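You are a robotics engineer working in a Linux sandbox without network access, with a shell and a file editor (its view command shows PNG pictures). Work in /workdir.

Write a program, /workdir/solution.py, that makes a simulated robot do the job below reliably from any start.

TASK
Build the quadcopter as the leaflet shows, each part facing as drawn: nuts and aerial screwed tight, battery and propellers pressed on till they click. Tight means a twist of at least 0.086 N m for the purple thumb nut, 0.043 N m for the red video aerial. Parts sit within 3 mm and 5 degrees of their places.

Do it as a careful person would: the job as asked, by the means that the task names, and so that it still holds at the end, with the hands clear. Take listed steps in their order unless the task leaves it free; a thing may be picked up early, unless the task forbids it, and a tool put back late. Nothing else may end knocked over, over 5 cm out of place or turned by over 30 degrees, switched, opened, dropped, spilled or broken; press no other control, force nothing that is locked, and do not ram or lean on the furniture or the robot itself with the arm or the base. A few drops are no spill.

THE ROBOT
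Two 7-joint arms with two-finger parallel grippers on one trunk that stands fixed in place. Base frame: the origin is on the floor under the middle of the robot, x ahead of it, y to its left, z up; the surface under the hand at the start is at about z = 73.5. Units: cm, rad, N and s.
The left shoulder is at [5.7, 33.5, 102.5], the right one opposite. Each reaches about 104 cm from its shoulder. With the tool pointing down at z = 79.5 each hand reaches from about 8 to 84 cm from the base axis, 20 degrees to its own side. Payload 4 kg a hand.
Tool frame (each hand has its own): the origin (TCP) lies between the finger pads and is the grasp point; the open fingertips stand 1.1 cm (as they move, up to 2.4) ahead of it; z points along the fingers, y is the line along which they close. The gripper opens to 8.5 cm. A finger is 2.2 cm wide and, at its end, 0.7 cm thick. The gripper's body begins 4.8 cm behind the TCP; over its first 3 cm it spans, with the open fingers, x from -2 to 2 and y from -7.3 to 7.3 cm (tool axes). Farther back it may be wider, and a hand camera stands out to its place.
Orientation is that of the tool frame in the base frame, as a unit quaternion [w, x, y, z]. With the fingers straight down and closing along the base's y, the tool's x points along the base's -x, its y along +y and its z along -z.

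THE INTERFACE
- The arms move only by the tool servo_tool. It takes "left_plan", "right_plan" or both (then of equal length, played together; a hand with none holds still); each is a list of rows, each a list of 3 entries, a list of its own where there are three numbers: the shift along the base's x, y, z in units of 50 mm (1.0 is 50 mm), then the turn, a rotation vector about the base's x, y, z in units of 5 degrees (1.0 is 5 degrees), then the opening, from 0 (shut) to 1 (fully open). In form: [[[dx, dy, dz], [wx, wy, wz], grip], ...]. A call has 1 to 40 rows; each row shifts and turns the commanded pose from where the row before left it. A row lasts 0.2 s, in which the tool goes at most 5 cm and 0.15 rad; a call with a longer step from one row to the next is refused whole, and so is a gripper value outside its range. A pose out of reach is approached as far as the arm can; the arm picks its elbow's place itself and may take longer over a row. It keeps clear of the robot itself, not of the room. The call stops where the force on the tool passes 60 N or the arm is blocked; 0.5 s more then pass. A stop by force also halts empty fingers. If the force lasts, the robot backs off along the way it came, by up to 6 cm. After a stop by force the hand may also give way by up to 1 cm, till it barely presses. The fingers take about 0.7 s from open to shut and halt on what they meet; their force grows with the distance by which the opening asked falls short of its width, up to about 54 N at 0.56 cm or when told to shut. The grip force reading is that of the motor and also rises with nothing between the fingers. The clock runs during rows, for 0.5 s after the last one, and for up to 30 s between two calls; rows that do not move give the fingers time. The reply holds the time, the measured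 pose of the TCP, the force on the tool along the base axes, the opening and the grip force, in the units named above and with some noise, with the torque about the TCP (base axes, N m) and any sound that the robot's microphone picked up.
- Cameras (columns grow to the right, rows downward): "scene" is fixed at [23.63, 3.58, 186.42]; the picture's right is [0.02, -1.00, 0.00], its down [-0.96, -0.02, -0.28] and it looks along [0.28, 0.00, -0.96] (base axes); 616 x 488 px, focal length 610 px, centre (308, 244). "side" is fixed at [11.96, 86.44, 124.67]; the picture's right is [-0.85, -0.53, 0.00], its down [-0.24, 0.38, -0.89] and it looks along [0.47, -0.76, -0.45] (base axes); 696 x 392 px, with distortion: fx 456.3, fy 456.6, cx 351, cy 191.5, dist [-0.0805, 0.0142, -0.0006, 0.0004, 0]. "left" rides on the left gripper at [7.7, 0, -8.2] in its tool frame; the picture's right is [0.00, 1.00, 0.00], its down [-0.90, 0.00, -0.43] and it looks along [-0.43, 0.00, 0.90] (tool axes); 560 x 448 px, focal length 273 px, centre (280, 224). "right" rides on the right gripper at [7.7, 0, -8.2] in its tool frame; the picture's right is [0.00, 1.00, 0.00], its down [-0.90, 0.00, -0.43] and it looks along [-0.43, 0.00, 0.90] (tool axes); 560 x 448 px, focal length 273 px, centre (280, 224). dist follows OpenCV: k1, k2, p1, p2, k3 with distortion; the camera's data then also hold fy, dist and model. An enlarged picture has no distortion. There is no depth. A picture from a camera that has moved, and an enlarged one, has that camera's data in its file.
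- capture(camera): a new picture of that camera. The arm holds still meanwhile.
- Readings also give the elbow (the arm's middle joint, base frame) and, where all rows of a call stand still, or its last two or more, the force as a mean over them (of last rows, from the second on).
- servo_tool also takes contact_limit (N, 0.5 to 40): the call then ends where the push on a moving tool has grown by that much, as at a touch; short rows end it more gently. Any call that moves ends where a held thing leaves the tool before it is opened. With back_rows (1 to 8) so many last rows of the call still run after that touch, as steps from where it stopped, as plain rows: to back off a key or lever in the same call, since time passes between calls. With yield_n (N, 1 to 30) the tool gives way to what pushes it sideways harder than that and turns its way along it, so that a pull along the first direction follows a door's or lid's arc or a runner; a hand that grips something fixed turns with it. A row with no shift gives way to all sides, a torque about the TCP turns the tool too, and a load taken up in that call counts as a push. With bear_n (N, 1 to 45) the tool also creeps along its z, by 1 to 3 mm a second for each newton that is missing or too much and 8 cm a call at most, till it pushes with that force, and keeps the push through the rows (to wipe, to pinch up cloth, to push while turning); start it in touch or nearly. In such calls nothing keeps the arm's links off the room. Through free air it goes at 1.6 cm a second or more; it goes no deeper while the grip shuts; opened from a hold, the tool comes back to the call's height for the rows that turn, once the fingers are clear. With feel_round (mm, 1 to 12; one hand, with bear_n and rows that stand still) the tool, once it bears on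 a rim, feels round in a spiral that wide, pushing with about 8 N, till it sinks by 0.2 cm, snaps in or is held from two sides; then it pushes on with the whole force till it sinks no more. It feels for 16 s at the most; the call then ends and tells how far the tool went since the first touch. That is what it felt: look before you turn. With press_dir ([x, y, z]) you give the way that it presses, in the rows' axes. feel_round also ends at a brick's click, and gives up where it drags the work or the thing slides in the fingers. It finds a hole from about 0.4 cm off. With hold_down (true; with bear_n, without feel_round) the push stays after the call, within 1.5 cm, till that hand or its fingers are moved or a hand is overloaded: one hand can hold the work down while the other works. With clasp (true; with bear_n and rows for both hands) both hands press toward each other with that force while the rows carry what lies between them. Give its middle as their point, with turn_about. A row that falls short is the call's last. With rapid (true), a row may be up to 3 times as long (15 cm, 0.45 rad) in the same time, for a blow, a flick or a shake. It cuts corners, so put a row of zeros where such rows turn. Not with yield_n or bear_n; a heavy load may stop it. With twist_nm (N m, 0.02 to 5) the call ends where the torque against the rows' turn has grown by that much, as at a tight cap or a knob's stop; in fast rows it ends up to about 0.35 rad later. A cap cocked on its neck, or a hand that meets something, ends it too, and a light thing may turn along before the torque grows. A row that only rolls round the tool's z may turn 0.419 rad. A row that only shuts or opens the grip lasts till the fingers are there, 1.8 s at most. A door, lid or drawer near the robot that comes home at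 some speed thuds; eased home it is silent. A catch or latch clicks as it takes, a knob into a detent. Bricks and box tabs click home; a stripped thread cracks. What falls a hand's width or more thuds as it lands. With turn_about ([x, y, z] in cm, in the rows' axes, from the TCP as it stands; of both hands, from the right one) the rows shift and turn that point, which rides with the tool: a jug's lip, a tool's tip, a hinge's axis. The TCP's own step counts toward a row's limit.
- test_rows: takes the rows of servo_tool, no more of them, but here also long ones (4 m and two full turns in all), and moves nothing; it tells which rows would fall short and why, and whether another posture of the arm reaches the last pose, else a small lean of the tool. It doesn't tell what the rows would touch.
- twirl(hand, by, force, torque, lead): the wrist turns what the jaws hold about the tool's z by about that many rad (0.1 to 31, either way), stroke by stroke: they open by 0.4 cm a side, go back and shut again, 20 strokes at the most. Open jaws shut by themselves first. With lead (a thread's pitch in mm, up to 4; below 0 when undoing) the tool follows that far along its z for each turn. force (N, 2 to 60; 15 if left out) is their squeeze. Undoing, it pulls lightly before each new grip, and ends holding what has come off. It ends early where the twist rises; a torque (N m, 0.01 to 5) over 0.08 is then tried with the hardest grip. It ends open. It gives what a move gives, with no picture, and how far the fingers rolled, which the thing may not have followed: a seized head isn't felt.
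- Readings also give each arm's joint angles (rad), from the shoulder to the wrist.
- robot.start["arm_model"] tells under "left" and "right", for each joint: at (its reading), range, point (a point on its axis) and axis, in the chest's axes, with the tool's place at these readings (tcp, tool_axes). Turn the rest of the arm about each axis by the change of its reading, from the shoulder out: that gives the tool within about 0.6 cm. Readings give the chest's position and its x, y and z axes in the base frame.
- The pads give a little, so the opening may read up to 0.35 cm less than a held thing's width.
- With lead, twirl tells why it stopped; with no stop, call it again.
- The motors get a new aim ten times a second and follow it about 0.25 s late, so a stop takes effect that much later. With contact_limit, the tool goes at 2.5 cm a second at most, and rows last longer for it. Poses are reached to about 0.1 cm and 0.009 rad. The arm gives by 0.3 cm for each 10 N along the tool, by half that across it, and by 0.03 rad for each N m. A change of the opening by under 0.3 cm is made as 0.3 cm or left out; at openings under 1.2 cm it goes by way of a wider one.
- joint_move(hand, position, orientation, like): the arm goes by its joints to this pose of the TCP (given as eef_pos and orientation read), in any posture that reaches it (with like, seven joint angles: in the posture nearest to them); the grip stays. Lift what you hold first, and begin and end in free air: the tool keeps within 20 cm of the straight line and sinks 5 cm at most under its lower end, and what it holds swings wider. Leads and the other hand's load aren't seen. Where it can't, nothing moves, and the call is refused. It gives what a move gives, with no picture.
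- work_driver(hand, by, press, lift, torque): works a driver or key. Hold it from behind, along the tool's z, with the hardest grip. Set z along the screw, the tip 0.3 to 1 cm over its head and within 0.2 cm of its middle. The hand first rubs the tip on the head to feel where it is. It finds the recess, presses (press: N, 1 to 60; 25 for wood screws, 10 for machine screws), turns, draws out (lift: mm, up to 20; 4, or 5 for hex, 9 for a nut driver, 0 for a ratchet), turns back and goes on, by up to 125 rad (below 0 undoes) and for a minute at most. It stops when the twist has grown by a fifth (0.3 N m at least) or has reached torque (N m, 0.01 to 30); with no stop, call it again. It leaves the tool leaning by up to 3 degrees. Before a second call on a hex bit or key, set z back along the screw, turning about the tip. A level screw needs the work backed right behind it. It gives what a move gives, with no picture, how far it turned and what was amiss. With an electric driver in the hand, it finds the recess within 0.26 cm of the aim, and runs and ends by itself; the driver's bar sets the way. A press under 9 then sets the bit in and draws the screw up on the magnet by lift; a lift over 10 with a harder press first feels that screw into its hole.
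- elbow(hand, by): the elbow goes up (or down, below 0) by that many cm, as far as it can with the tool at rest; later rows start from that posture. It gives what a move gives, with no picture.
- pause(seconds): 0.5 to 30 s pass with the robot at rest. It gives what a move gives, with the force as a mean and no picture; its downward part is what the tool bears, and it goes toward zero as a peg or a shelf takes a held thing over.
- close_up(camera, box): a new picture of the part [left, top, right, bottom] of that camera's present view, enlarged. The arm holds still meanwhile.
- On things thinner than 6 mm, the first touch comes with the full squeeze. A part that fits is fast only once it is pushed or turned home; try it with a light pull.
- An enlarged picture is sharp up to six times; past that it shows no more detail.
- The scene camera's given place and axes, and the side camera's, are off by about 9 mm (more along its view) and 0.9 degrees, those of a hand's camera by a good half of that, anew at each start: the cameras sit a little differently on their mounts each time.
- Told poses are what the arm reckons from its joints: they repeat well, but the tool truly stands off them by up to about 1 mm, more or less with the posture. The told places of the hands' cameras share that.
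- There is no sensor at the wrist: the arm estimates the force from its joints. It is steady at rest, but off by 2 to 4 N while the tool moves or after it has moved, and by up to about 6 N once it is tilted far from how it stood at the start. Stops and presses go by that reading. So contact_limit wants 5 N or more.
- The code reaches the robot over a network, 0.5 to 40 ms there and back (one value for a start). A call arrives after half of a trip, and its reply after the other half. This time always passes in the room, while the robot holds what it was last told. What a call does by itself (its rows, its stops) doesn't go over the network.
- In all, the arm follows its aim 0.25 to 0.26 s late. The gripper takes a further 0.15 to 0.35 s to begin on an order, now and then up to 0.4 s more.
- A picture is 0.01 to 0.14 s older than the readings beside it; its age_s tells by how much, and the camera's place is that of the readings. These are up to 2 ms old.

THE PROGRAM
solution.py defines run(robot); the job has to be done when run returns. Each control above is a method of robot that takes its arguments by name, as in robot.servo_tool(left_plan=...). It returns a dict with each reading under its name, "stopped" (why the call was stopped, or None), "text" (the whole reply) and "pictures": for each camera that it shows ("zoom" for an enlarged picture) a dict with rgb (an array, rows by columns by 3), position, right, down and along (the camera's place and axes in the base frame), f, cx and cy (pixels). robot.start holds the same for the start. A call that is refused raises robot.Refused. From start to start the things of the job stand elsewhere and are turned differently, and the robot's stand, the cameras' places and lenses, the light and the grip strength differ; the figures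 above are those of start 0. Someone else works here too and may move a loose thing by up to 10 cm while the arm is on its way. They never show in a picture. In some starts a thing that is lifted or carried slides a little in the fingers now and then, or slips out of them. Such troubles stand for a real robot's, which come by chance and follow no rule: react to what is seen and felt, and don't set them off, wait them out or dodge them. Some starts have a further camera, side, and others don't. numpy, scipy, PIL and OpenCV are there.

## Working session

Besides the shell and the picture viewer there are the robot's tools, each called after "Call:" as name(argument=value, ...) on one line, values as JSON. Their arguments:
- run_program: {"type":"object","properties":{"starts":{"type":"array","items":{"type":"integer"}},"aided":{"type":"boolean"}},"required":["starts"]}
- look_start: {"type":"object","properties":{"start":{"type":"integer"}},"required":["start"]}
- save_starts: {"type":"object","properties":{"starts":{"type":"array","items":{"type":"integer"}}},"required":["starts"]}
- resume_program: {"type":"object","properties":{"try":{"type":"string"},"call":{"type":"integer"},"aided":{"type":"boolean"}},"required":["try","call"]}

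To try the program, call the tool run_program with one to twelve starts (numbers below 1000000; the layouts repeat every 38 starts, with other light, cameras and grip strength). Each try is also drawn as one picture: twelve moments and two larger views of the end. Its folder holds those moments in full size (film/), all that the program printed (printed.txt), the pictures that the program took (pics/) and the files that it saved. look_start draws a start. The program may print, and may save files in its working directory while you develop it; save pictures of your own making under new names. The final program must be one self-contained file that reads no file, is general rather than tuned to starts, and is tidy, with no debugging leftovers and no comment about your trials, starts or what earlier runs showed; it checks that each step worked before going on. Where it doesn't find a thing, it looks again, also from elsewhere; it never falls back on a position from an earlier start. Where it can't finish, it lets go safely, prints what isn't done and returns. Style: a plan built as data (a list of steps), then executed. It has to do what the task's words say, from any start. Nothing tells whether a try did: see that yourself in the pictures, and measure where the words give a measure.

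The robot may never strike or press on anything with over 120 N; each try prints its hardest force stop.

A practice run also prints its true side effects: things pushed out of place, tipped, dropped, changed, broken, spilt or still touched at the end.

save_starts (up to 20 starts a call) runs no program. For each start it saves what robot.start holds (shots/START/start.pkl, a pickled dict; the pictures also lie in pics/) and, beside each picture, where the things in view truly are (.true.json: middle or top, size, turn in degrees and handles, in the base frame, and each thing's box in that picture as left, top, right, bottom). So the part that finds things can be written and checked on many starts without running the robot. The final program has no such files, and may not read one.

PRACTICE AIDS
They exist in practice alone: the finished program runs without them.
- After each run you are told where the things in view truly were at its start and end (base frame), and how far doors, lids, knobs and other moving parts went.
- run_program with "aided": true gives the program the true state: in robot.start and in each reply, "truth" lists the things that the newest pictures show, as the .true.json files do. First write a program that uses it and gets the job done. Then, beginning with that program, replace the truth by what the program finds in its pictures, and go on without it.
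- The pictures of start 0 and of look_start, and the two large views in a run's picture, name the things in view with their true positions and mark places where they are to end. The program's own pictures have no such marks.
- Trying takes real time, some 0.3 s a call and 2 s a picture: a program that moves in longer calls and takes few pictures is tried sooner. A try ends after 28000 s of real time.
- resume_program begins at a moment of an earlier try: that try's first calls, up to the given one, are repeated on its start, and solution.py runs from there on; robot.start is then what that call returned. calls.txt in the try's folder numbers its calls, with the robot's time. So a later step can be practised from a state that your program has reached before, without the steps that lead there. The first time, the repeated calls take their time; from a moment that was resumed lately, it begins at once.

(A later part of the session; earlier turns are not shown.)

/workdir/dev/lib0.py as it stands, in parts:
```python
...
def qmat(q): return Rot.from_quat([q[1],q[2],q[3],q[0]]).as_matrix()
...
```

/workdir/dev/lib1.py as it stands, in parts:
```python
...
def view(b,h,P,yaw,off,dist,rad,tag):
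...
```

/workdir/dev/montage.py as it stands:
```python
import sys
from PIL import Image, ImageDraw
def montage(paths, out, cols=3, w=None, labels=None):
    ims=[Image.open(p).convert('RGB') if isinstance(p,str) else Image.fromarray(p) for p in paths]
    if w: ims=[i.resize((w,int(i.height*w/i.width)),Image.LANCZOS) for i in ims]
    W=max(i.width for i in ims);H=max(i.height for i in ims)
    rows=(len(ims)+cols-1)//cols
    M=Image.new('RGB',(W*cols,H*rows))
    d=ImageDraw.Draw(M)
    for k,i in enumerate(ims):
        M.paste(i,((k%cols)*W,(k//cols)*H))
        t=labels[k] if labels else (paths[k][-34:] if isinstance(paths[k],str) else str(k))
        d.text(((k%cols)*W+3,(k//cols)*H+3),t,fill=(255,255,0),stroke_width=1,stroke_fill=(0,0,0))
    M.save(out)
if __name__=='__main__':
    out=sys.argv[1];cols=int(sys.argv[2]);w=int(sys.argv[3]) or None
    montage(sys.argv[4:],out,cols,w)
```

View /workdir/dev/m.png

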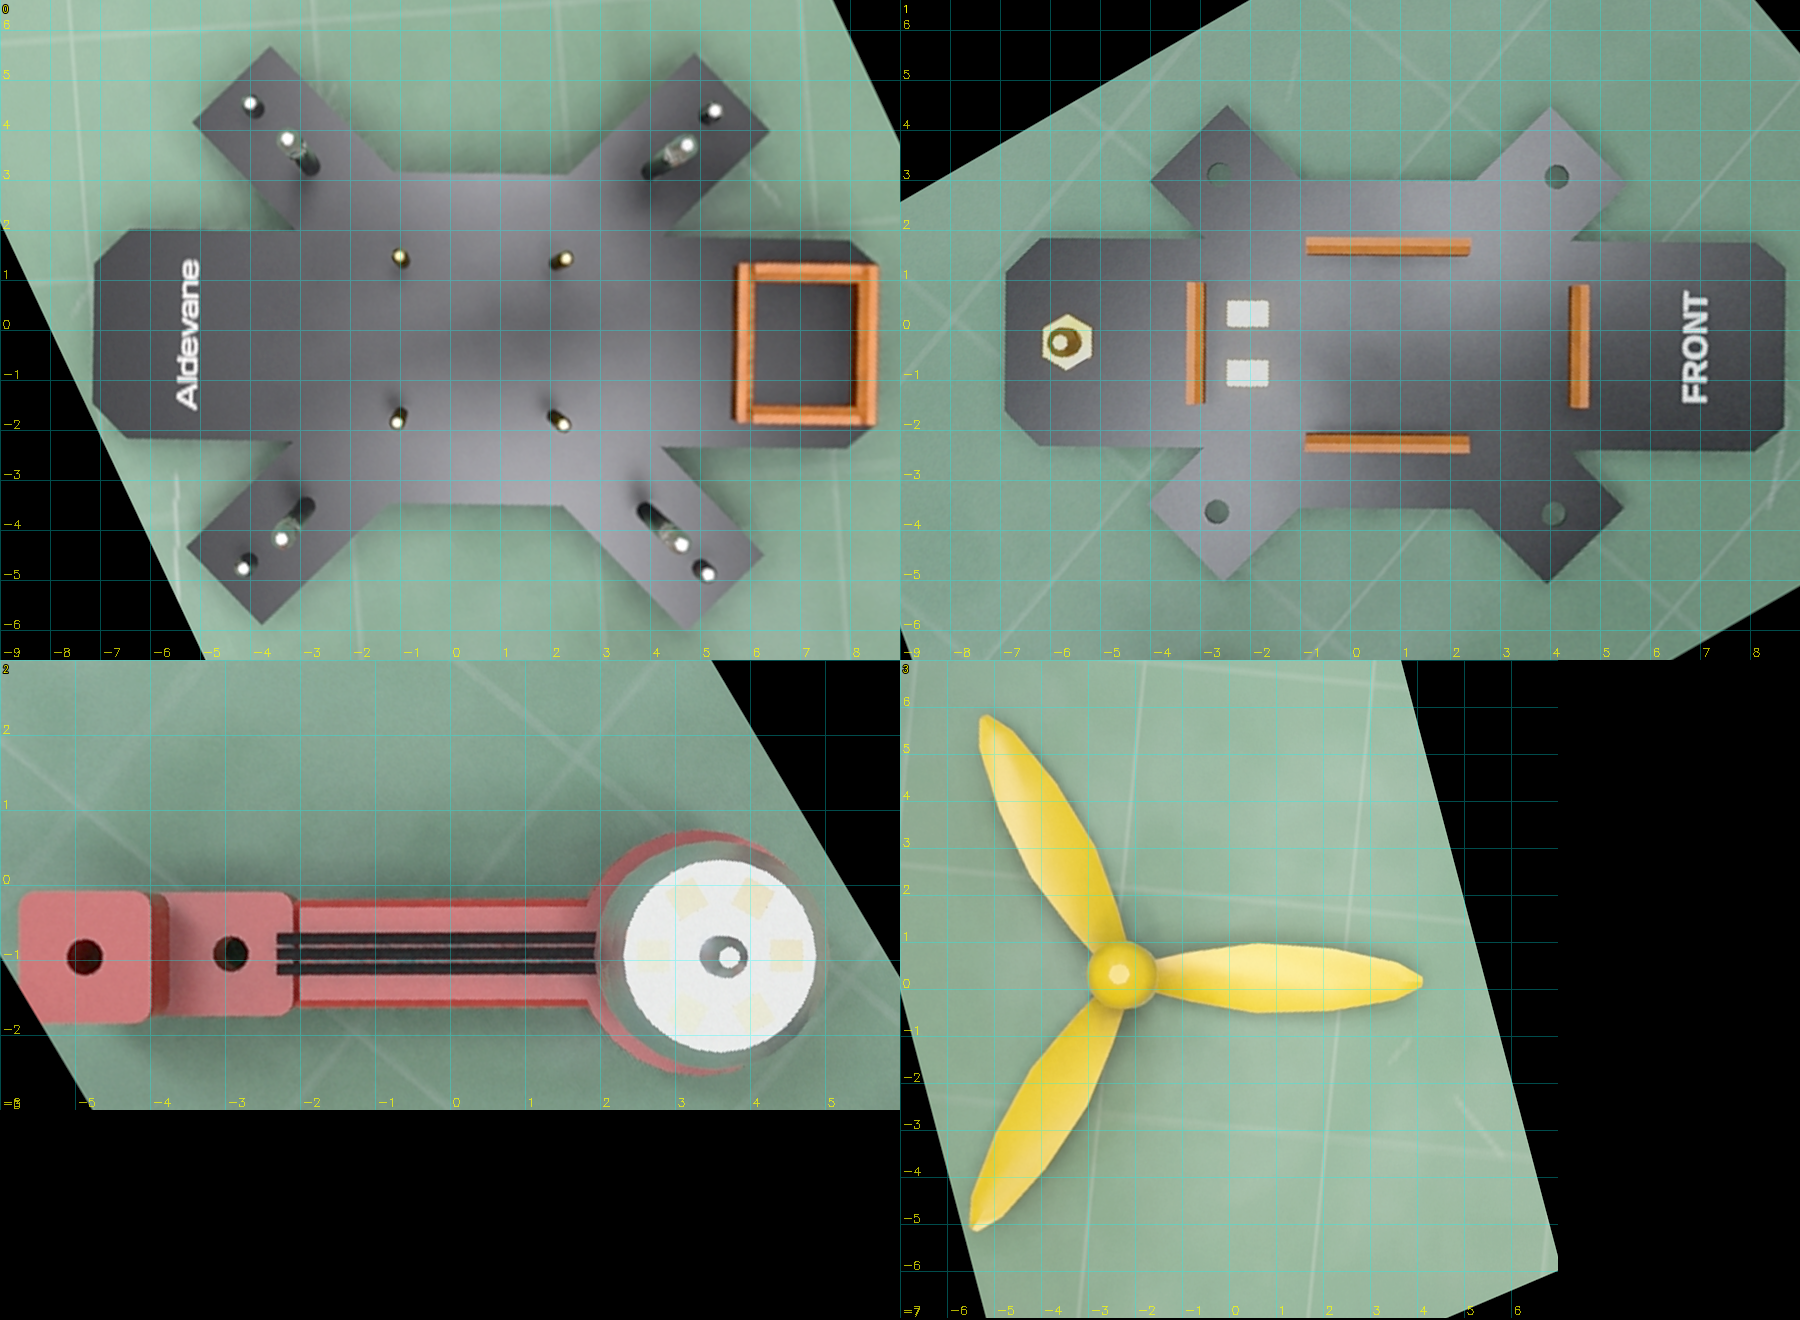

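```bash
cd /workdir; python3 - <<'E'
import pickle,sys,numpy as np; sys.path.insert(0,'dev')
from lib0 import *
np.set_printoptions(precision=4,suppress=True)
A=[]
for s in range(28):
    d=pickle.load(open(f'shots/{s}/start.pkl','rb'))
    for h in('left','right'):
        p=d['pictures'][h]; R=qmat(d[h+'_orientation']); t=np.array(d[h+'_eef_pos'])
        A.append([*(R.T@(p['position']-t)),*(R.T@p['along']),*(R.T@p['right'])])
A=np.array(A);print(A.mean(0),A.std(0))
P=pickle.load(open('dev/views0.pkl','rb'))
A=np.array([[*(p['R'].T@(p['position']-p['tcp'])),*(p['R'].T@p['along']),*(p['R'].T@p['right'])] for p in P]);print(A.mean(0),A.std(0))
for s in range(0,28,3):
    d=pickle.load(open(f'shots/{s}/start.pkl','rb'))
    print(d['left_eef_pos'],d['left_orientation'],d['right_eef_pos'],d['right_orientation'],d['left_joint angles'][6],d['right_joint angles'][6])
print({k:v for k,v in P[0].items() if k!='rgb'})
E
mkdir -p src; cat > src/a_geom.py <<'E'
import cv2
import numpy as np
from scipy.spatial.transform import Rotation

# ----------------------------------------------------------------------------
# Geometry. Lengths are in cm, angles in degrees, poses are 4 x 4 matrices.
# ----------------------------------------------------------------------------

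UP = np.array([0.0, 0.0, 1.0])


def pose(rotation=None, place=(0, 0, 0)):
    result = np.eye(4)
    if rotation is not None:
        result[:3, :3] = rotation
    result[:3, 3] = place
    return result


def shift(x=0.0, y=0.0, z=0.0):
    return pose(None, (x, y, z))


def turn(axis, degrees):
    return pose(Rotation.from_euler(axis, degrees, degrees=True).as_matrix())


def flat(x, y, yaw=0.0, z=0.0):
    return shift(x, y, z) @ turn("z", yaw)


def inverse(T):
    return pose(T[:3, :3].T, -T[:3, :3].T @ T[:3, 3])


def apply(T, points):
    return np.asarray(points, float) @ T[:3, :3].T + T[:3, 3]


def from_step(step):
    """The pose for a shift and a rotation vector (rad), six numbers."""
    return pose(Rotation.from_rotvec(step[3:]).as_matrix(), step[:3])


def to_step(T):
    return np.r_[T[:3, 3], Rotation.from_matrix(T[:3, :3]).as_rotvec()]


def yaw_of(T):
    return np.degrees(np.arctan2(T[1, 0], T[0, 0]))


def tilt_of(T):
    return np.degrees(np.arccos(np.clip(T[2, 2], -1, 1)))


def wrap(degrees, period=360.0):
    return (degrees + period / 2) % period - period / 2


def unit(v):
    v = np.asarray(v, float)
    return v / np.maximum(np.linalg.norm(v, axis=-1, keepdims=True), 1e-12)


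def heading(degrees):
    return np.array([np.cos(np.radians(degrees)), np.sin(np.radians(degrees)), 0.0])


E
cat > src/b_solid.py <<'E'
# ----------------------------------------------------------------------------
# Shapes: every thing is a list of painted convex solids.
# ----------------------------------------------------------------------------

PAINTS = {
    "mat": (100, 140, 112), "black": (28, 28, 32), "white": (205, 205, 205),
    "grey": (160, 160, 168), "steel": (130, 135, 132), "red": (185, 55, 50),
    "orange": (215, 120, 55), "yellow": (225, 190, 45), "brass": (160, 130, 50),
    "blue": (45, 90, 175), "purple": (110, 60, 160), "unsure": (0, 0, 0),
}
PAINT_NAMES = list(PAINTS)
PAINT_RGB = np.array(list(PAINTS.values()), float)
MAT, STEEL, UNSURE = (PAINT_NAMES.index(name) for name in ("mat", "steel", "unsure"))


class Solid:
    """A convex solid, given as a stack of anticlockwise rings of corners."""

    def __init__(self, rings, paint):
        self.rings = np.asarray(rings, float)
        self.paint = paint

    def moved(self, T):
        return Solid(apply(T, self.rings), self.paint)


def prism(outline, z0, z1, paint):
    return Solid([[(x, y, z) for x, y in outline] for z in (z0, z1)], paint)


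def oblong(x0, x1, y0, y1, radius=0.0, steps=3):
    """The outline of a rectangle with rounded corners."""
    corners = [(x1 - radius, y1 - radius), (x0 + radius, y1 - radius),
               (x0 + radius, y0 + radius), (x1 - radius, y0 + radius)]
    angles = np.linspace(0, 90, steps + 1) if radius else [0]
    return [np.add(corner, radius * heading(90 * k + a)[:2])
            for k, corner in enumerate(corners) for a in angles]


def block(x0, x1, half_width, z0, z1, paint, radius=0.0, y=0.0):
    return prism(oblong(x0, x1, y - half_width, y + half_width, radius), z0, z1, paint)


def lathe(x, y, profile, paint, sides=20):
    """A solid of revolution; the profile lists (radius, height) from below."""
    rim = np.array([heading(360 * k / sides) for k in range(sides)])
    return Solid([rim * radius + (x, y, z) for radius, z in profile], paint)


def spot(x, y, radius, z, paint="black"):
    return lathe(x, y, [(radius, z), (radius, z + 0.004)], paint, 16)


def around(solids, angles):
    return [solid.moved(turn("z", angle)) for angle in angles for solid in solids]


class Shape:
    """The solids of one thing, packed for casting rays and listing edges."""

    def __init__(self, solids):
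        self.solids = solids
        self.paints = np.array([PAINT_NAMES.index(solid.paint) for solid in solids])
        self.points = np.concatenate([solid.rings.reshape(-1, 3) for solid in solids])
        planes, edges, self.faces, self.corners = [], [], [], []
        point, face = 0, 0
        for number, solid in enumerate(solids):
            rings = solid.rings
            k, n = rings.shape[:2]
            after = np.roll(rings, -1, 1)
            caps = np.cross(rings[[0, -1]], after[[0, -1]]).sum(1) * [[-1], [1]]
            sides = np.cross(after[1:] - rings[:-1], rings[1:] - after[:-1])
            normals = unit(np.concatenate([caps[:1], sides.reshape(-1, 3), caps[1:]]))
            planes.append(np.c_[normals, (rings.reshape(-1, 3) @ normals.T).max(0)])
            corner = point + np.arange(k * n).reshape(k, n)
            side = face + 1 + np.arange((k - 1) * n).reshape(k - 1, n)
            band = np.vstack([np.full(n, face), side, np.full(n, side.max() + 1)])
            for columns in ((corner, np.roll(corner, -1, 1), band[:-1], band[1:]),
                            (corner[:-1], corner[1:], np.roll(side, 1, 1), side)):
                edges.append(np.stack([*columns, np.full_like(columns[0], number)], -1).reshape(-1, 5))
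            self.faces.append(slice(face, face + len(normals)))
            self.corners.append(slice(point, point + k * n))
            point, face = point + k * n, face + len(normals)
        self.planes, self.edges = np.concatenate(planes), np.concatenate(edges)
        self.middles = np.array([self.points[span].mean(0) for span in self.corners])
        self.radii = np.array([np.linalg.norm(self.points[span] - middle, axis=1).max()
                               for span, middle in zip(self.corners, self.middles)])
        self.middle = (self.points.min(0) + self.points.max(0)) / 2
        self.radius = np.linalg.norm(self.points - self.middle, axis=1).max()

    def cast(self, eye, rays):
        """Distance, paint and surface normal where each unit ray first meets the shape."""
        reach = np.full(len(rays), np.inf)
        paint = np.full(len(rays), MAT)
        normal = np.zeros((len(rays), 3))
        offsets = self.middles - eye
        near = (offsets ** 2).sum(1)[:, None] - (offsets @ rays.T) ** 2 < self.radii[:, None] ** 2
        for number in np.flatnonzero(near.any(1)):
            which = np.flatnonzero(near[number])
            planes = self.planes[self.faces[number]]
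            slope = rays[which] @ planes[:, :3].T + 1e-12
            cross = (planes[:, 3] - planes[:, :3] @ eye) / slope
            entries = np.where(slope < 0, cross, -np.inf)
            entry, leave = entries.max(1), np.where(slope > 0, cross, np.inf).min(1)
            hit = (entry < leave) & (entry > 0) & (entry < reach[which])
            reach[which[hit]] = entry[hit]
            paint[which[hit]] = self.paints[number]
            normal[which[hit]] = planes[entries[hit].argmax(1), :3]
        return reach, paint, normal


E
cat > src/d_fit.py <<'E'
# ----------------------------------------------------------------------------
# Measuring: the edges of a shape are fitted to the edges in a picture.
# ----------------------------------------------------------------------------

# Colour contrast is judged mostly by hue, since glare and shade change brightness.
CONTRAST = np.array([[0.13, 0.13, 0.13], [-0.5, 1.0, -0.5], [0.7, 0.0, -0.7]])


class View:
    """A picture with the pose of its camera (x right, y down, z along)."""

    def __init__(self, picture, correction=np.eye(4)):
        axes = np.column_stack([picture[key] for key in ("right", "down", "along")])
        self.told = pose(Rotation.from_matrix(axes).as_matrix(), picture["position"])
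        self.camera = self.told @ correction
        self.rgb = picture["rgb"]
        self.f = picture["f"]
        self.centre = np.array([picture["cx"], picture["cy"]]) - 0.5
        self.size = np.array(self.rgb.shape[1::-1])
        self.blurred = {}

    @property
    def eye(self):
        return self.camera[:3, 3]

    def project(self, points):
        local = apply(inverse(self.camera), points)
        return self.centre + self.f * local[..., :2] / np.maximum(local[..., 2:], 0.5)

    def rays(self, pixels):
        local = (np.asarray(pixels, float) - self.centre) / self.f
        return unit(np.concatenate([local, np.ones_like(local[..., :1])], -1)) @ self.camera[:3, :3].T

    def on_level(self, pixels, z):
        rays = self.rays(pixels)
        return self.eye + rays * (z - self.eye[2]) / np.minimum(rays[..., 2:], -0.05)

    def inside(self, pixels, margin=0):
        return ((pixels >= margin) & (pixels < self.size - 1 - margin)).all(-1)

    def colours(self, pixels, blur):
        blur = max(0.5, round(2 * blur) / 2)
        if blur not in self.blurred:
            self.blurred[blur] = cv2.GaussianBlur(np.float32(self.rgb @ CONTRAST.T), (0, 0), blur)
        return cv2.remap(self.blurred[blur], np.float32(pixels), None, cv2.INTER_LINEAR,
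                         borderMode=cv2.BORDER_REPLICATE)

    def expect(self, scene, pixels):
        """Distance, paint and colour to be expected at the pixels; a scene lists (shape, pose)."""
        rays = self.rays(pixels)
        reach, paint = np.full(len(rays), np.inf), np.full(len(rays), MAT)
        facing_up = np.ones(len(rays))
        for shape, T in scene:
            r, p, normal = shape.cast(apply(inverse(T), self.eye), rays @ T[:3, :3])
            nearer = r < reach
            reach[nearer], paint[nearer] = r[nearer], p[nearer]
            facing_up[nearer] = normal[nearer] @ T[2, :3]
        shade = 0.6 + 0.4 * np.clip(facing_up, -0.4, 1)
        return reach, paint, (PAINT_RGB[paint] * shade[:, None]) @ CONTRAST.T


class Outline:
    """Points on those edges of a shape that should show in a view."""

    def __init__(self, view, shape, T, others=(), count=700):
        eye = apply(inverse(T), view.eye)
        facing = shape.planes[:, :3] @ eye > shape.planes[:, 3]
        first, second = shape.edges[:, 2], shape.edges[:, 3]
        bend = (shape.planes[first, :3] * shape.planes[second, :3]).sum(1)
        edges = shape.edges[(facing[first] != facing[second]) | (facing[first] & (bend < 0.5))]
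        ends = view.project(apply(T, shape.points[edges[:, :2]]))
        lengths = np.linalg.norm(ends[:, 1] - ends[:, 0], axis=1)
        marks = np.r_[0, np.cumsum(lengths)]
        along = np.arange(0.5, marks[-1], max(2.0, min(8.0, marks[-1] / (3 * count))))
        which = np.searchsorted(marks, along) - 1
        share = ((along - marks[which]) / lengths[which])[:, None]
        corners = edges[which, :2]
        points = shape.points[corners[:, 0]] * (1 - share) + shape.points[corners[:, 1]] * share
        normals = unit(ends[which, 1] - ends[which, 0])[:, ::-1] * [1, -1]
        pixels = view.project(apply(T, points))
        keep = view.inside(pixels, 4)
        corners, share, points, normals, pixels = (a[keep] for a in (corners, share, points, normals, pixels))

        distance = np.linalg.norm(points - eye, axis=1)
        aside = normals * (0.02 * view.f / distance)[:, None]
        reach, paint, colour = (a.reshape(2, len(points), *a.shape[1:]) for a in view.expect(
            [(shape, T), *others], np.concatenate([pixels - aside, pixels + aside])))
        change = colour[1] - colour[0]
        mirrors_mat = (paint == STEEL).any(0) & (paint == MAT).any(0)
        keep = ((reach.min(0) > distance - 0.2) & (paint != UNSURE).all(0) & ~mirrors_mat
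                & (np.linalg.norm(change, axis=1) > 12))
        self.corners, self.share = corners[keep], share[keep]
        self.points, self.normals = points[keep], normals[keep]
        self.change, self.paints = unit(change[keep]), paint[:, keep]

    def __len__(self):
        return len(self.points)


class Matches:
    """For each outline point, the edges of the right colours that lie across it."""

    def __init__(self, view, outline, T, span):
        self.view, self.points, self.normals = view, outline.points, outline.normals
        placed = apply(T, outline.points)
        self.pixels = view.project(placed)
        self.scale = view.f / np.linalg.norm(placed - view.eye, axis=1)
        stride = max(0.5, span * np.median(self.scale) / 14)
        self.offsets = np.arange(-15, 16) * stride
        across = self.pixels[:, None] + self.normals[:, None] * self.offsets[:, None]
        sideways = self.normals[:, None, ::-1] * [1, -1] * max(1.0, stride)
        profile = sum(view.colours(across + k * sideways, 0.6 * stride) for k in (-1, 0, 1)) / 3
        slope = (profile[:, 2:] - profile[:, :-2]) * max(1.0, 1 / stride)
        agreeing = (slope * outline.change[:, None]).sum(2)
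        strength = np.linalg.norm(slope, axis=2)
        self.evidence = np.maximum(agreeing, 0) ** 2 / (strength ** 2 + 8.0 ** 2)
        before, here, after = agreeing[:, :-2], agreeing[:, 1:-1], agreeing[:, 2:]
        peaks = (here > before) & (here >= after) & view.inside(across[:, 2:-2], 1)
        bulge = np.where(peaks, before - 2 * here + after, -1)
        self.places = self.offsets[2:-2] + stride * 0.5 * (before - after) / bulge * peaks
        self.weights = self.evidence[:, 1:-1] * peaks

    def best_slide(self):
        """The shift in the picture (pixels) that lays the outline best on the edges."""
        steps = np.arange(-12, 13)
        slides = np.stack(np.meshgrid(steps, steps), -1).reshape(-1, 2)
        slides = slides[np.linalg.norm(slides, axis=1) <= 12]
        columns = np.rint(slides @ self.normals.T).astype(int) + 14
        votes = self.evidence[np.arange(len(self.normals)), columns].mean(1)
        return slides[votes.argmax()] * (self.offsets[1] - self.offsets[0])

    def misfit(self, T, tolerance, slide=(0, 0)):
        """Gap (cm) from each point to its likeliest edge, and the trust in it."""
        moved = ((self.view.project(apply(T, self.points)) - self.pixels) * self.normals).sum(1)
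        gaps = (self.places - moved[:, None]) / self.scale[:, None]
        expected = (self.normals @ slide / self.scale)[:, None]
        likelihood = self.weights * np.exp(-0.5 * ((gaps - expected) / tolerance) ** 2)
        rows, best = np.arange(len(gaps)), likelihood.argmax(1)
        return gaps[rows, best], likelihood[rows, best]

    def equations(self, T, pivot):
        """How a small shift, and turn about the pivot, moves each point across its edge."""
        placed = apply(T, self.points)
        camera = self.view.camera
        local = apply(inverse(camera), placed)
        lean = (self.normals * local[:, :2]).sum(1) / local[:, 2]
        across = np.c_[self.normals, -lean] * (self.view.f / local[:, 2] / self.scale)[:, None]
        across = across @ camera[:3, :3].T
        return np.c_[across, np.cross(placed - pivot, across)]


class Fit:
    """A measured pose, the share of the outline that lies on edges, and the precision."""

    def __init__(self, T, score=0.0, seen=0, information=None):
        self.pose, self.score, self.seen, self.information = T, score, seen, information


def fit(views, shape, guess, others=(), slack=(1, 1, 0.02, 0.05, 0.05, 10), span=0.5, prior=None):
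    """Fit a shape to the views, starting within span of the truth.

    The slack tells how far the pose may stray from the prior: along the base's
    axes (cm), then about them (degrees).
    """
    prior = guess if prior is None else prior
    stiffness = 1 / np.r_[slack[:3], np.radians(slack[3:])] ** 2
    coarseness = max(np.linalg.norm(apply(guess, shape.middle) - view.eye) / view.f for view in views)
    finest = max(0.02, 0.9 * coarseness)
    T, first = guess, True
    while True:
        tolerance = max(finest, span / 4)
        outlines = [(view, Outline(view, shape, T, others)) for view in views]
        found = [Matches(view, outline, T, 4 * tolerance) for view, outline in outlines if len(outline) > 10]
        if not found:
            return Fit(guess)
        slides = [m.best_slide() if first else np.zeros(2) for m in found]
        for narrowing in (0.7, 0.85, 0.7, 0.6, 0.5):
            pivot = apply(T, shape.middle)
            rows = np.concatenate([m.equations(T, pivot) for m in found])
            gaps, trust = np.concatenate([m.misfit(T, max(0.8 * finest, narrowing * tolerance), slide)
                                          for m, slide in zip(found, slides)], 1)
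            slides = [np.zeros(2)] * len(found)
            weights = trust / (trust + 0.15) / (2.5 * tolerance) ** 2 * min(1.0, 400 / len(gaps))
            strayed = np.r_[pivot - apply(prior, shape.middle), to_step(T @ inverse(prior))[3:]]
            information = rows.T @ (rows * weights[:, None])
            step = np.linalg.solve(information + np.diag(stiffness), rows.T @ (weights * gaps) - stiffness * strayed)
            T = shift(*pivot) @ from_step(step) @ shift(*-pivot) @ T
        if span <= 2 * finest:
            break
        span, first = span / 2, False
    trust = np.concatenate([m.misfit(T, 1.5 * finest)[1] for m in found])
    return Fit(T, float(np.mean(trust > 0.2)), len(trust), information)


E
cat > dev/pmodels.py <<'E'
# parametric models for dimension fitting
exec(open('/workdir/src/a_geom.py').read()); exec(open('/workdir/src/b_solid.py').read()); exec(open('/workdir/src/d_fit.py').read())
DIAG=(45,135,225,315)
def slab(x0,x1,hw,ch,waist,tab,tw,z0,z1):
    body=[(x1,hw-ch),(x1-ch,hw),(x0+ch,hw),(x0,hw-ch),(x0,ch-hw),(x0+ch,-hw),(x1-ch,-hw),(x1,ch-hw)]
    return [prism(body,z0,z1,'black'),block(-2.6,2.6,waist,z0,z1,'black'),*around([block(3,tab,tw,z0,z1,'black')],DIAG)]
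def pin(x,y,r,z0,z1,paint,cone=0.3):
    return lathe(x,y,[(r,z0),(r,z1-cone),(0.45*r,z1)],paint,12)
def wall(x,hl,z0,zk,z1,t,out,tt):
    # wall across x, inner face at x, thickness t, flared above zk
    return [block(x,x+t,hl,z0,zk,'orange'),Solid([[(a,b,z) for a,b in oblong(x+o,x+o+w,-hl,hl)] for z,o,w in((zk,0,t),(z1,out,tt))],'orange')]
def bottom(x0=-7.7,x1=8.0,hw=2.1,ch=0.7,waist=3.3,tab=7.1,tw=1.1,z0=0.4,z1=0.7,rs=4.75,rp=6.35,rpost=2.157,hs=5.4,hp=1.5,hpost=3.0,r1=0.2,r2=0.2,r3=0.14,cx=6.55,ix=1.05,iy=1.25,t=0.2,zk=1.2,zt=1.5,out=0.17,tt=0.18,lx=1.55,ly=1.2):
    seat=around(wall(ix,lx,z1,zk,zt,t,out,tt),(0,180))+around(wall(iy,ly,z1,zk,zt,t,out,tt),(90,270))
    return slab(x0,x1,hw,ch,waist,tab,tw,z0,z1)+around([pin(rs,0,r1,z1,hs,'steel'),pin(rp,0,r2,z1,hp,'steel'),pin(rpost,0,r3,z1,hpost,'brass')],DIAG)+[s.moved(shift(cx)) for s in seat]
def top(x0=-7.65,x1=8.0,hw=2.1,ch=0.7,waist=3.3,tab=5.68,tw=1.1,z1=0.3,rs=4.75,rh=0.24,ex=3.62,el=1.22,ek=0.7,et=1.0,sy=1.78,sl=1.63,sk=1.0,st=1.3,t=0.2,out=0.17,tt=0.18,px0=-3.15,px1=-2.35,py=0.6,pw=0.25,ax=-6.35,hr=0.55,hh=0.55,sr=0.27,sh=1.2):
    return slab(x0,x1,hw,ch,waist,tab,tw,0,z1)+around([spot(rs,0,rh,z1,'unsure')],DIAG)+around(wall(ex,el,z1,ek,et,t,out,tt),(0,180))+around(wall(sy,sl,z1,sk,st,t,out,tt),(90,270))+[block(px0,px1,pw,z1,z1+0.01,'brass',y=s*py) for s in(-1,1)]+[lathe(0,0,[(hr,z1),(hr,hh)],'brass',6).moved(flat(ax,0,30)),pin(ax,0,sr,hh,sh,'brass',0.2)]
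def board(paint,hw,z0,z1,rc,rh,rl,cl,cw,cy,cz,uz):
    a=2.157
    return [block(-hw,hw,hw,z0,z1,paint,rc),*around([spot(a,0,rh,z1),lathe(a,0,[(rl,0),(rl,z0)],'white',12)],DIAG),*[block(-cl,cl,cw,za,zb,'white',y=s*cy) for s in(-1,1) for za,zb in((z1,cz),(uz,z0))]]
def esc(hw=1.95,z0=0.6,z1=0.76,rc=0.25,rh=0.18,rl=0.38,cl=1.0,cw=0.25,cy=1.68,cz=1.0,uz=0.35,fl=1.1,fw=0.07,fp=0.35,fz=1.2,c0=1.95,c1=3.55,cr=0.5,czz=0.6):
    return board('blue',hw,z0,z1,rc,rh,rl,cl,cw,cy,cz,uz)+[block(-fl,fl,fw,z1,fz,'steel',y=k*fp) for k in range(-3,4)]+[lathe(0,0,[(cr,c0),(cr,c1)],'yellow').moved(shift(0,0,czz)@turn('y',-90))]
def fc(hw=1.95,z0=0.6,z1=0.76,rc=0.25,rh=0.18,rl=0.38,cl=1.0,cw=0.25,cy=1.68,cz=1.0,uz=0.35,kx=1.1,ky=1.1,kz=1.1,a0=-0.9,a1=0.0,a2=0.9,aw=0.3,ah=0.8):
    return board('purple',hw,z0,z1,rc,rh,rl,cl,cw,cy,cz,uz)+[block(-kx,kx,ky,z1,kz,'black'),block(a0,a1,aw,kz,kz+0.01,'white'),prism([(a1,-ah),(a2,0),(a1,ah)],kz,kz+0.01,'white')]
def cam(hx=1.0,hy=1.2,h=2.6,rc=0.2,lr=0.7,l1=2.2,lz=1.6):
    return [block(-hx,hx,hy,0,h,'white',rc),lathe(0,0,[(lr,hx),(lr,l1-0.1),(lr-0.1,l1)],'black').moved(shift(0,0,lz)@turn('y',90))]
def arm(paint='red',hw=0.82,rc=0.2,z0=0.7,zt=3.9,zr=2.0,xr=2.42,rh=0.23,xp=1.6,bw=0.7,b0=0.75,b1=1.95,m=7.75,p0=1.1,p1=1.6,pk=1.5,pt=2.1,gr=1.2,g1=2.35,br=1.4,bk=3.7,bt=4.0,brt=1.15,sr=0.25,sh=5.0,lx=3.2,lr=0.35,w0=2.2,ww=0.28,wx=3.3,wp=1.05,wl=0.35,wz0=1.05,wz1=1.65,dr=0.8,dw=0.2):
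    return [block(-hw,hw,hw,z0,zt,paint,rc),block(0,xr,hw,z0,zr,paint,rc),spot(0,0,rh,zt),spot(xp,0,rh,zr),block(xr-0.2,m-1,bw,b0,b1,paint),block(w0,m-1.2,ww,b1,b1+0.17,'black'),
      lathe(m,0,[(p0,0),(p1,pk),(p1,pt)],paint),lathe(m,0,[(gr,pt),(gr,g1)],'black'),lathe(m,0,[(br,g1),(br,bk),(brt,bt)],'steel'),spot(m,0,brt,bt,'white'),pin(m,0,sr,bt,sh,'steel'),lathe(lx,0,[(lr,0),(lr,b0)],paint,12),
      *[block(wx+k*wp-wl,wx+k*wp+wl,bw+0.01,wz0,wz1,'black') for k in range(3)],*[s.moved(shift(m)) for s in around([block(dr-dw,dr+dw,dw,bt,bt+0.01,'orange')],range(0,360,60))]]
def nut(r=0.78,h=1.8,rh=0.22):
    return [lathe(0,0,[(r,0),(r,h)],'purple',24),spot(0,0,rh,h)]
def aerial(r0=0.65,h0=1.5,c0=0.6,c1=2.1,rs=0.28,k0=5.1,kr=0.55,k1=5.4,rc=0.9,k2=6.8,rt=0.55,h=7.2):
    return [lathe(0,0,[(r0-0.1,0),(r0,0.1),(r0,h0)],'brass'),lathe(0,0,[(c0,h0),(rs,c1)],'black'),lathe(0,0,[(rs,c1),(rs,k0)],'black'),lathe(0,0,[(kr,k0),(rc,k1),(rc,k2),(rt,h)],'red')]
def bat(hl=3.58,hw=1.72,h=3.05,rc=0.3,x1=-2.3,e=0.03,l0=-2.0,l1=3.0,lw=1.3):
    return [block(-3,hl,hw,0,h,'grey',rc),block(-hl-e,x1,hw+e,0,h+e,'red',rc),block(l0,l1,lw,h,h+0.01,'white')]
def stand(hw=2.0,h=0.9,rc=0.4,pr=0.25,ph=1.6):
    return [block(-hw,hw,hw,0,h-0.01,'steel',rc),block(-hw,hw,hw,h-0.01,h,'grey',rc),pin(0,0,pr,h,ph,'steel')]
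def prop(paint='yellow',sgn=1,r=0.7,k=1.6,r2=0.55,k2=1.97,r3=0.22,h=2.2,zc=0.45,w0=0.3,w1=0.55,w2=0.73,w3=0.68,w4=0.4,w5=0.1,d0=0.2,d1=0.27,d2=0.28,d3=0.2,d4=0.1,d5=0.02,R=6.35):
    st=[(0.6,w0,d0),(1.7,w1,d1),(2.9,w2,d2),(4.2,w3,d3),(5.6,w4,d4),(R,w5,d5)]
    rings=[[(x,w,zc+sgn*d-0.03),(x,w,zc+sgn*d+0.03),(x,-w,zc-sgn*d+0.03),(x,-w,zc-sgn*d-0.03)] for x,w,d in st]
    return [lathe(0,0,[(r,0),(r,k),(r2,k2),(r3,h)],paint),*around([Solid(rings[i:i+2],paint) for i in range(5)],(0,120,240))]
def draw(view,shape,T,others=(),col=(255,0,255),im=None,zoom=1):
    if im is None: im=cv2.resize((255*(view.rgb/255.)**0.8).astype(np.uint8),None,fx=zoom,fy=zoom,interpolation=cv2.INTER_CUBIC)
    o=Outline(view,shape,T,others,count=3000)
    if len(o):
        g,t=Matches(view,o,T,0.1).misfit(T,0.04)
        for u,tt in zip((view.project(apply(T,o.points))+0.5)*zoom-0.5,t):
            cv2.circle(im,(int(u[0]*16),int(u[1]*16)),12,(0,255,255) if tt>0.2 else col,-1,cv2.LINE_AA,4)
    return im
E
cat > dev/t1.py <<'E'
import sys,pickle,time; sys.path.insert(0,'/workdir/dev')
from pmodels import *
from montage import montage
np.set_printoptions(precision=3,suppress=True,linewidth=160)
P=pickle.load(open('dev/views0.pkl','rb'))
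Z=73.5
init=dict(bottom=(bottom,flat(61.5,-3.2,175,Z)@shift(-0.15)),top=(top,flat(52.3,39.5,-140,Z)@shift(-0.15)),esc=(esc,flat(43.8,8.5,-47,Z)@shift(0.8)),fc=(fc,flat(44.7,-13,89,Z)),
 cam=(cam,flat(43.8,-5,-120,Z)@shift(-0.6)),arm=(arm,flat(56.1,9.8,-51,Z)@shift(-4.25)),warm=(lambda **k:arm('white',**k),flat(59,22.4,-5,Z)@shift(-4.25)),nut=(nut,flat(46.1,20.9,0,Z)),
 aerial=(aerial,flat(48,46.7,25,Z+0.8)@turn('y',87.5)@shift(0,0,-3.6)),bat=(bat,flat(77,-5.1,-61,Z)),prop=(prop,flat(46.3,-26.8,5,Z)@shift(-1.55)),stand=(stand,flat(68.3,27,0,Z)))
if __name__=='__main__':
  ims=[]
  for n in init:
    f,T=init[n]; sh=Shape(f()); k=0
    for i,p in enumerate(P):
        if p['tag']!=n: continue
        v=View(p); t0=time.time()
        r=fit([v],sh,T,slack=(1,1,.3,.5,.5,5),span=1.6)
        print(n,i,round(r.score,2),r.seen,r.pose[:3,3]-T[:3,3],round(wrap(yaw_of(r.pose)-yaw_of(T)),1),round(time.time()-t0,2))
        if k==1: ims.append(draw(v,sh,r.pose)[::-1,::-1].copy())
        k+=1
  montage(ims,'dev/m.png',4,490)
E
python3 dev/t1.py | awk 'NR%2==1'
```

```text
[ 7.6982  0.0057 -8.0837 -0.4302  0.0002  0.9027  0.0003  1.     -0.0001] [0.0722 0.0671 0.0652 0.0009 0.0009 0.0004 0.0012 0.     0.001 ]
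[ 7.6926 -0.0043 -8.0846 -0.4305 -0.0004  0.9026 -0.0007  1.      0.0002] [0.0709 0.0692 0.037  0.0008 0.0009 0.0004 0.0008 0.     0.0009]
[50.74, 27.19, 102.32] [0.001, -0.001, 1.0, -0.001] [43.38, -15.41, 105.22] [0.002, 0.003, 1.0, 0.0] 2.587 2.463
[49.82, 21.74, 104.95] [0.0, 0.0, 1.0, 0.0] [44.32, -12.07, 104.59] [-0.001, 0.0, 1.0, 0.001] 2.403 2.435
[56.28, 50.0, 97.77] [0.0, 0.0, 1.0, 0.0] [37.65, -0.18, 103.98] [0.0, 0.001, 1.0, 0.0] -2.44 2.325
[50.87, 19.08, 104.59] [0.0, 0.0, 1.0, 0.0] [43.9, -13.79, 106.48] [0.001, 0.0, 1.0, 0.0] 2.553 2.45
[50.7, 19.59, 105.1] [0.0, 0.001, 1.0, 0.0] [46.53, -28.08, 107.6] [0.001, -0.001, 1.0, 0.0] 2.628 2.443
[45.86, 29.06, 106.0] [0.0, -0.003, 1.0, 0.0] [45.46, -6.84, 101.08] [0.0, 0.0, 1.0, 0.0] 2.59 2.428
[52.53, 24.01, 100.65] [0.0, 0.0, 1.0, -0.001] [44.44, -11.79, 106.83] [0.0, 0.0, 1.0, 0.0] 2.379 2.47
[44.0, 13.43, 104.19] [0.001, -0.001, 1.0, 0.0] [53.19, -29.4, 99.98] [0.0, 0.0, 1.0, 0.0] 2.407 2.623
[44.86, 43.73, 107.28] [0.0, 0.001, 1.0, 0.0] [37.58, -1.74, 102.64] [0.0, 0.0, 1.0, 0.0] -2.773 2.349
[46.68, 27.87, 101.98] [0.001, 0.0, 1.0, 0.0] [43.82, -13.99, 105.29] [0.001, 0.001, 1.0, 0.001] 2.487 2.464
{'position': array([26.83,  8.61, 90.83]), 'right': array([ 0.0074,  1.    , -0.0013]), 'down': array([ 0.7073, -0.0043,  0.7069]), 'along': array([ 0.7069, -0.0062, -0.7073]), 'f': 1625.8, 'cx': 276.7, 'cy': 225.5, 'age_s': 0.085, 'tag': 'esc', 'hand': 'left', 'tcp': array([36.87,  8.49, 85.81]), 'R': array([[-0.9429,  0.0079,  0.333 ],
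       [ 0.0079,  1.    , -0.0014],
       [-0.333 ,  0.0014, -0.9429]]), 'q': [0.48, 0.428, -0.501, 2.199, 0.99, 0.569, 1.372], 'P': [43.8, 8.5, 74]}
bottom 35 0.72 1047 [ 0.774 -0.942  0.019] -0.7 0.14
bottom 37 0.6 1112 [-0.75  -0.815  0.131] -0.8 0.11
bottom 39 0.51 1071 [0.499 0.667 0.09 ] -0.9 0.12
top 21 0.81 977 [-0.514  0.745  0.06 ] -0.3 0.09
top 23 0.7 1250 [-0.848 -0.344 -0.105] -0.4 0.12
esc 0 0.54 1347 [0.51  0.639 0.249] -0.4 0.16
esc 2 0.61 1432 [-0.683 -0.332  0.284] -0.6 0.16
esc 4 0.58 1351 [ 0.591 -0.465  0.269] -0.7 0.16
fc 41 0.87 1343 [-0.841  0.339  0.114] -0.3 0.14
fc 43 0.81 1183 [-0.619 -0.825  0.216] -0.3 0.13
cam 45 0.71 574 [ 0.703 -0.859 -0.147] -0.3 0.08
cam 47 0.63 576 [-0.769  0.405 -0.06 ] -0.2 0.08
cam 49 0.69 578 [ 0.535  0.73  -0.159] -0.4 0.08
arm 6 0.79 1171 [-0.858 -0.367  0.226] 0.6 0.13
arm 8 0.74 1166 [-0.533  0.796  0.268] -0.1 0.13
warm 30 0.79 885 [0.375 0.715 0.201] -0.6 0.12
warm 32 0.79 1052 [-0.853 -0.176 -0.064] -0.6 0.15
warm 34 0.69 1241 [ 0.522 -0.655  0.103] 0.0 0.14
nut 11 0.97 312 [-0.516  0.997 -0.241] -2.4 0.07
nut 13 0.92 302 [-0.808 -0.305 -0.352] -0.5 0.07
aerial 25 0.81 529 [ 0.774 -1.031 -0.167] 6.2 0.08
aerial 27 0.85 553 [-0.584 -0.646 -0.545] 7.4 0.08
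aerial 29 0.84 476 [0.404 0.269 0.278] 6.4 0.07
bat 56 0.74 1396 [ 0.359 -1.081  0.079] 0.5 0.14
bat 58 0.79 1177 [-0.203 -0.992  0.337] -0.2 0.13
prop 51 0.84 733 [-0.502  0.45   0.199] -1.0 0.08
prop 53 0.84 753 [-0.595 -0.618  0.211] -1.1 0.09
stand 15 0.17 1063 [ 1.055 -0.369 -0.023] 0.1 0.11
stand 17 0.09 1079 [ 0.043 -0.523 -0.093] -4.3 0.12
stand 19 0.07 1092 [0.946 0.75  0.201] 4.9 0.12
```

View /workdir/dev/m.png

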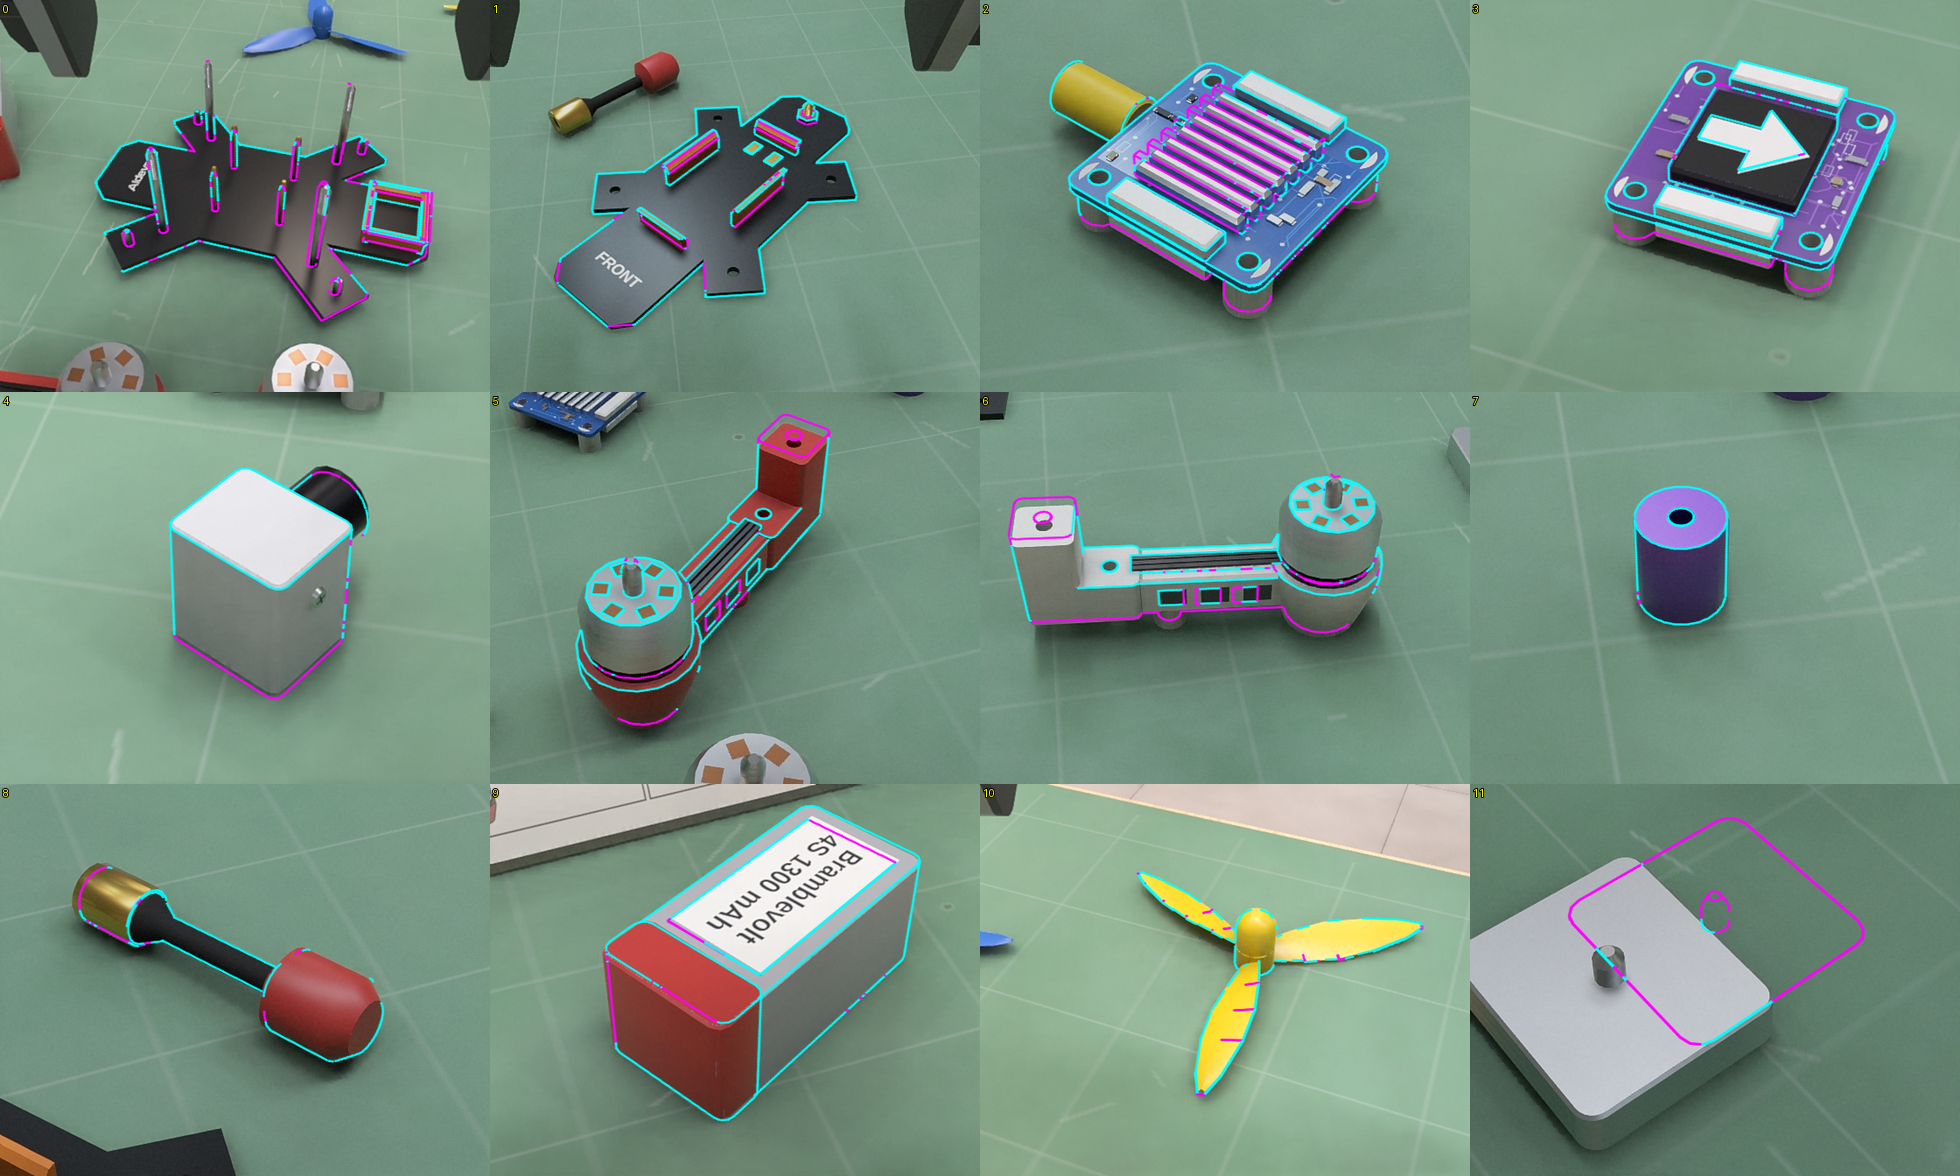

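```bash
cd /workdir; python3 - <<'E'
import pickle,sys,numpy as np; sys.path.insert(0,'dev')
from lib0 import *
np.set_printoptions(precision=3,suppress=True,linewidth=160)
P=pickle.load(open('dev/views0.pkl','rb'))
d=pickle.load(open('shots/0/start.pkl','rb'))
def fk(h,q):
    m=d['arm_model'][h]; T=np.eye(4)
    for a,p,ax,qq in zip(m['at'],m['point'],m['axis'],q):
        R=Rot.from_rotvec(np.array(ax)/np.linalg.norm(ax)*(qq-a)).as_matrix(); S=np.eye(4);S[:3,:3]=R;S[:3,3]=p-R@p;T=T@S
    return T[:3,:3]@m['tcp']+T[:3,3]+[0,0,102.49]
for p in P[:20]:
    cam=p['position']; R=np.column_stack([p['right'],p['down'],p['along']])
    Rt=R@np.array([[0,1,0],[-0.9026,0,-0.4305],[-0.4305,0,0.9026]])
    t=cam-Rt@[7.695,0,-8.084]
    print(p['tcp'],t-p['tcp'],fk('left',p['q'])-p['tcp'],fk('left',p['q'])-t,Rot.from_matrix(Rt@p['R'].T).as_rotvec()*1000)
E
```

```text
[36.87  8.49 85.81] [-0.089  0.039 -0.034] [ 0.009 -0.009 -0.044] [ 0.098 -0.049 -0.009] [-2.678 -0.562  0.47 ]
[42.61  1.68 85.78] [-0.065  0.013 -0.038] [0.079 0.027 0.017] [0.143 0.014 0.055] [-0.978 -0.535 -1.662]
[50.33  6.14 85.83] [-0.06   0.018 -0.024] [ 0.016 -0.001 -0.035] [ 0.076 -0.018 -0.011] [ 0.108 -0.383 -1.512]
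[36.62 11.1  89.02] [-0.117  0.041 -0.023] [-0.057  0.018 -0.006] [ 0.06  -0.023  0.017] [ 0.788 -0.888  0.665]
[43.76 15.44 85.79] [-0.085  0.06  -0.036] [ 0.024  0.005 -0.003] [ 0.109 -0.055  0.033] [-0.331  0.996 -0.876]
[56.06 16.79 87.29] [-0.085  0.051 -0.007] [0.004 0.03  0.044] [ 0.089 -0.02   0.051] [-0.191  0.166 -1.216]
[62.47  7.56 87.28] [-0.069  0.036 -0.041] [-0.019  0.006  0.059] [ 0.05  -0.031  0.1  ] [ 0.256  0.908 -1.365]
[48.83 12.47 92.74] [-0.063  0.035  0.008] [-0.013  0.051 -0.024] [ 0.05   0.017 -0.031] [-0.715  0.3   -0.912]
[54.92  2.9  87.35] [-0.084  0.037 -0.042] [ 0.008  0.052 -0.019] [0.093 0.015 0.023] [-1.446 -0.148 -1.842]
[49.05  9.9  87.38] [-0.129  0.016 -0.033] [ 0.004 -0.006 -0.003] [ 0.133 -0.023  0.03 ] [-0.388 -0.748 -0.572]
[39.15 20.81 86.18] [-0.089  0.029 -0.044] [0.004 0.039 0.008] [0.093 0.01  0.053] [-0.387 -0.572 -0.281]
[44.9  14.09 86.21] [-0.11   0.024 -0.052] [-0.028 -0.038  0.005] [ 0.082 -0.062  0.057] [-0.546 -0.249 -1.861]
[52.53 18.48 86.26] [-0.054  0.013 -0.012] [ 0.011 -0.002  0.019] [ 0.065 -0.015  0.031] [-0.162  0.452  0.148]
[38.84 23.52 88.14] [-0.109  0.059 -0.016] [0.015 0.029 0.029] [ 0.124 -0.03   0.045] [-1.113  1.61  -0.828]
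[46.07 27.89 86.2 ] [-0.105  0.029 -0.044] [ 0.009 -0.055  0.022] [ 0.114 -0.085  0.066] [-0.476  0.449 -0.24 ]
[69.47 34.   85.71] [-0.121  0.041 -0.017] [ 0.017 -0.023  0.008] [ 0.139 -0.063  0.026] [-0.193  0.278 -0.993]
[71.63 30.65 86.95] [-0.078  0.056 -0.041] [ 0.019 -0.038 -0.047] [ 0.097 -0.094 -0.006] [-0.171 -1.208  0.804]
[62.31 29.56 89.33] [-0.079  0.05  -0.036] [0.06  0.002 0.023] [ 0.139 -0.048  0.059] [ 0.121  0.065 -1.161]
[68.25 20.14 85.8 ] [-0.093  0.014 -0.034] [-0.008  0.044 -0.058] [ 0.086  0.03  -0.025] [-1.656  1.25   0.677]
[62.5  27.   85.69] [-0.104  0.053 -0.033] [-0.013  0.016  0.016] [ 0.09  -0.037  0.049] [-0.173  0.605 -1.275]
```

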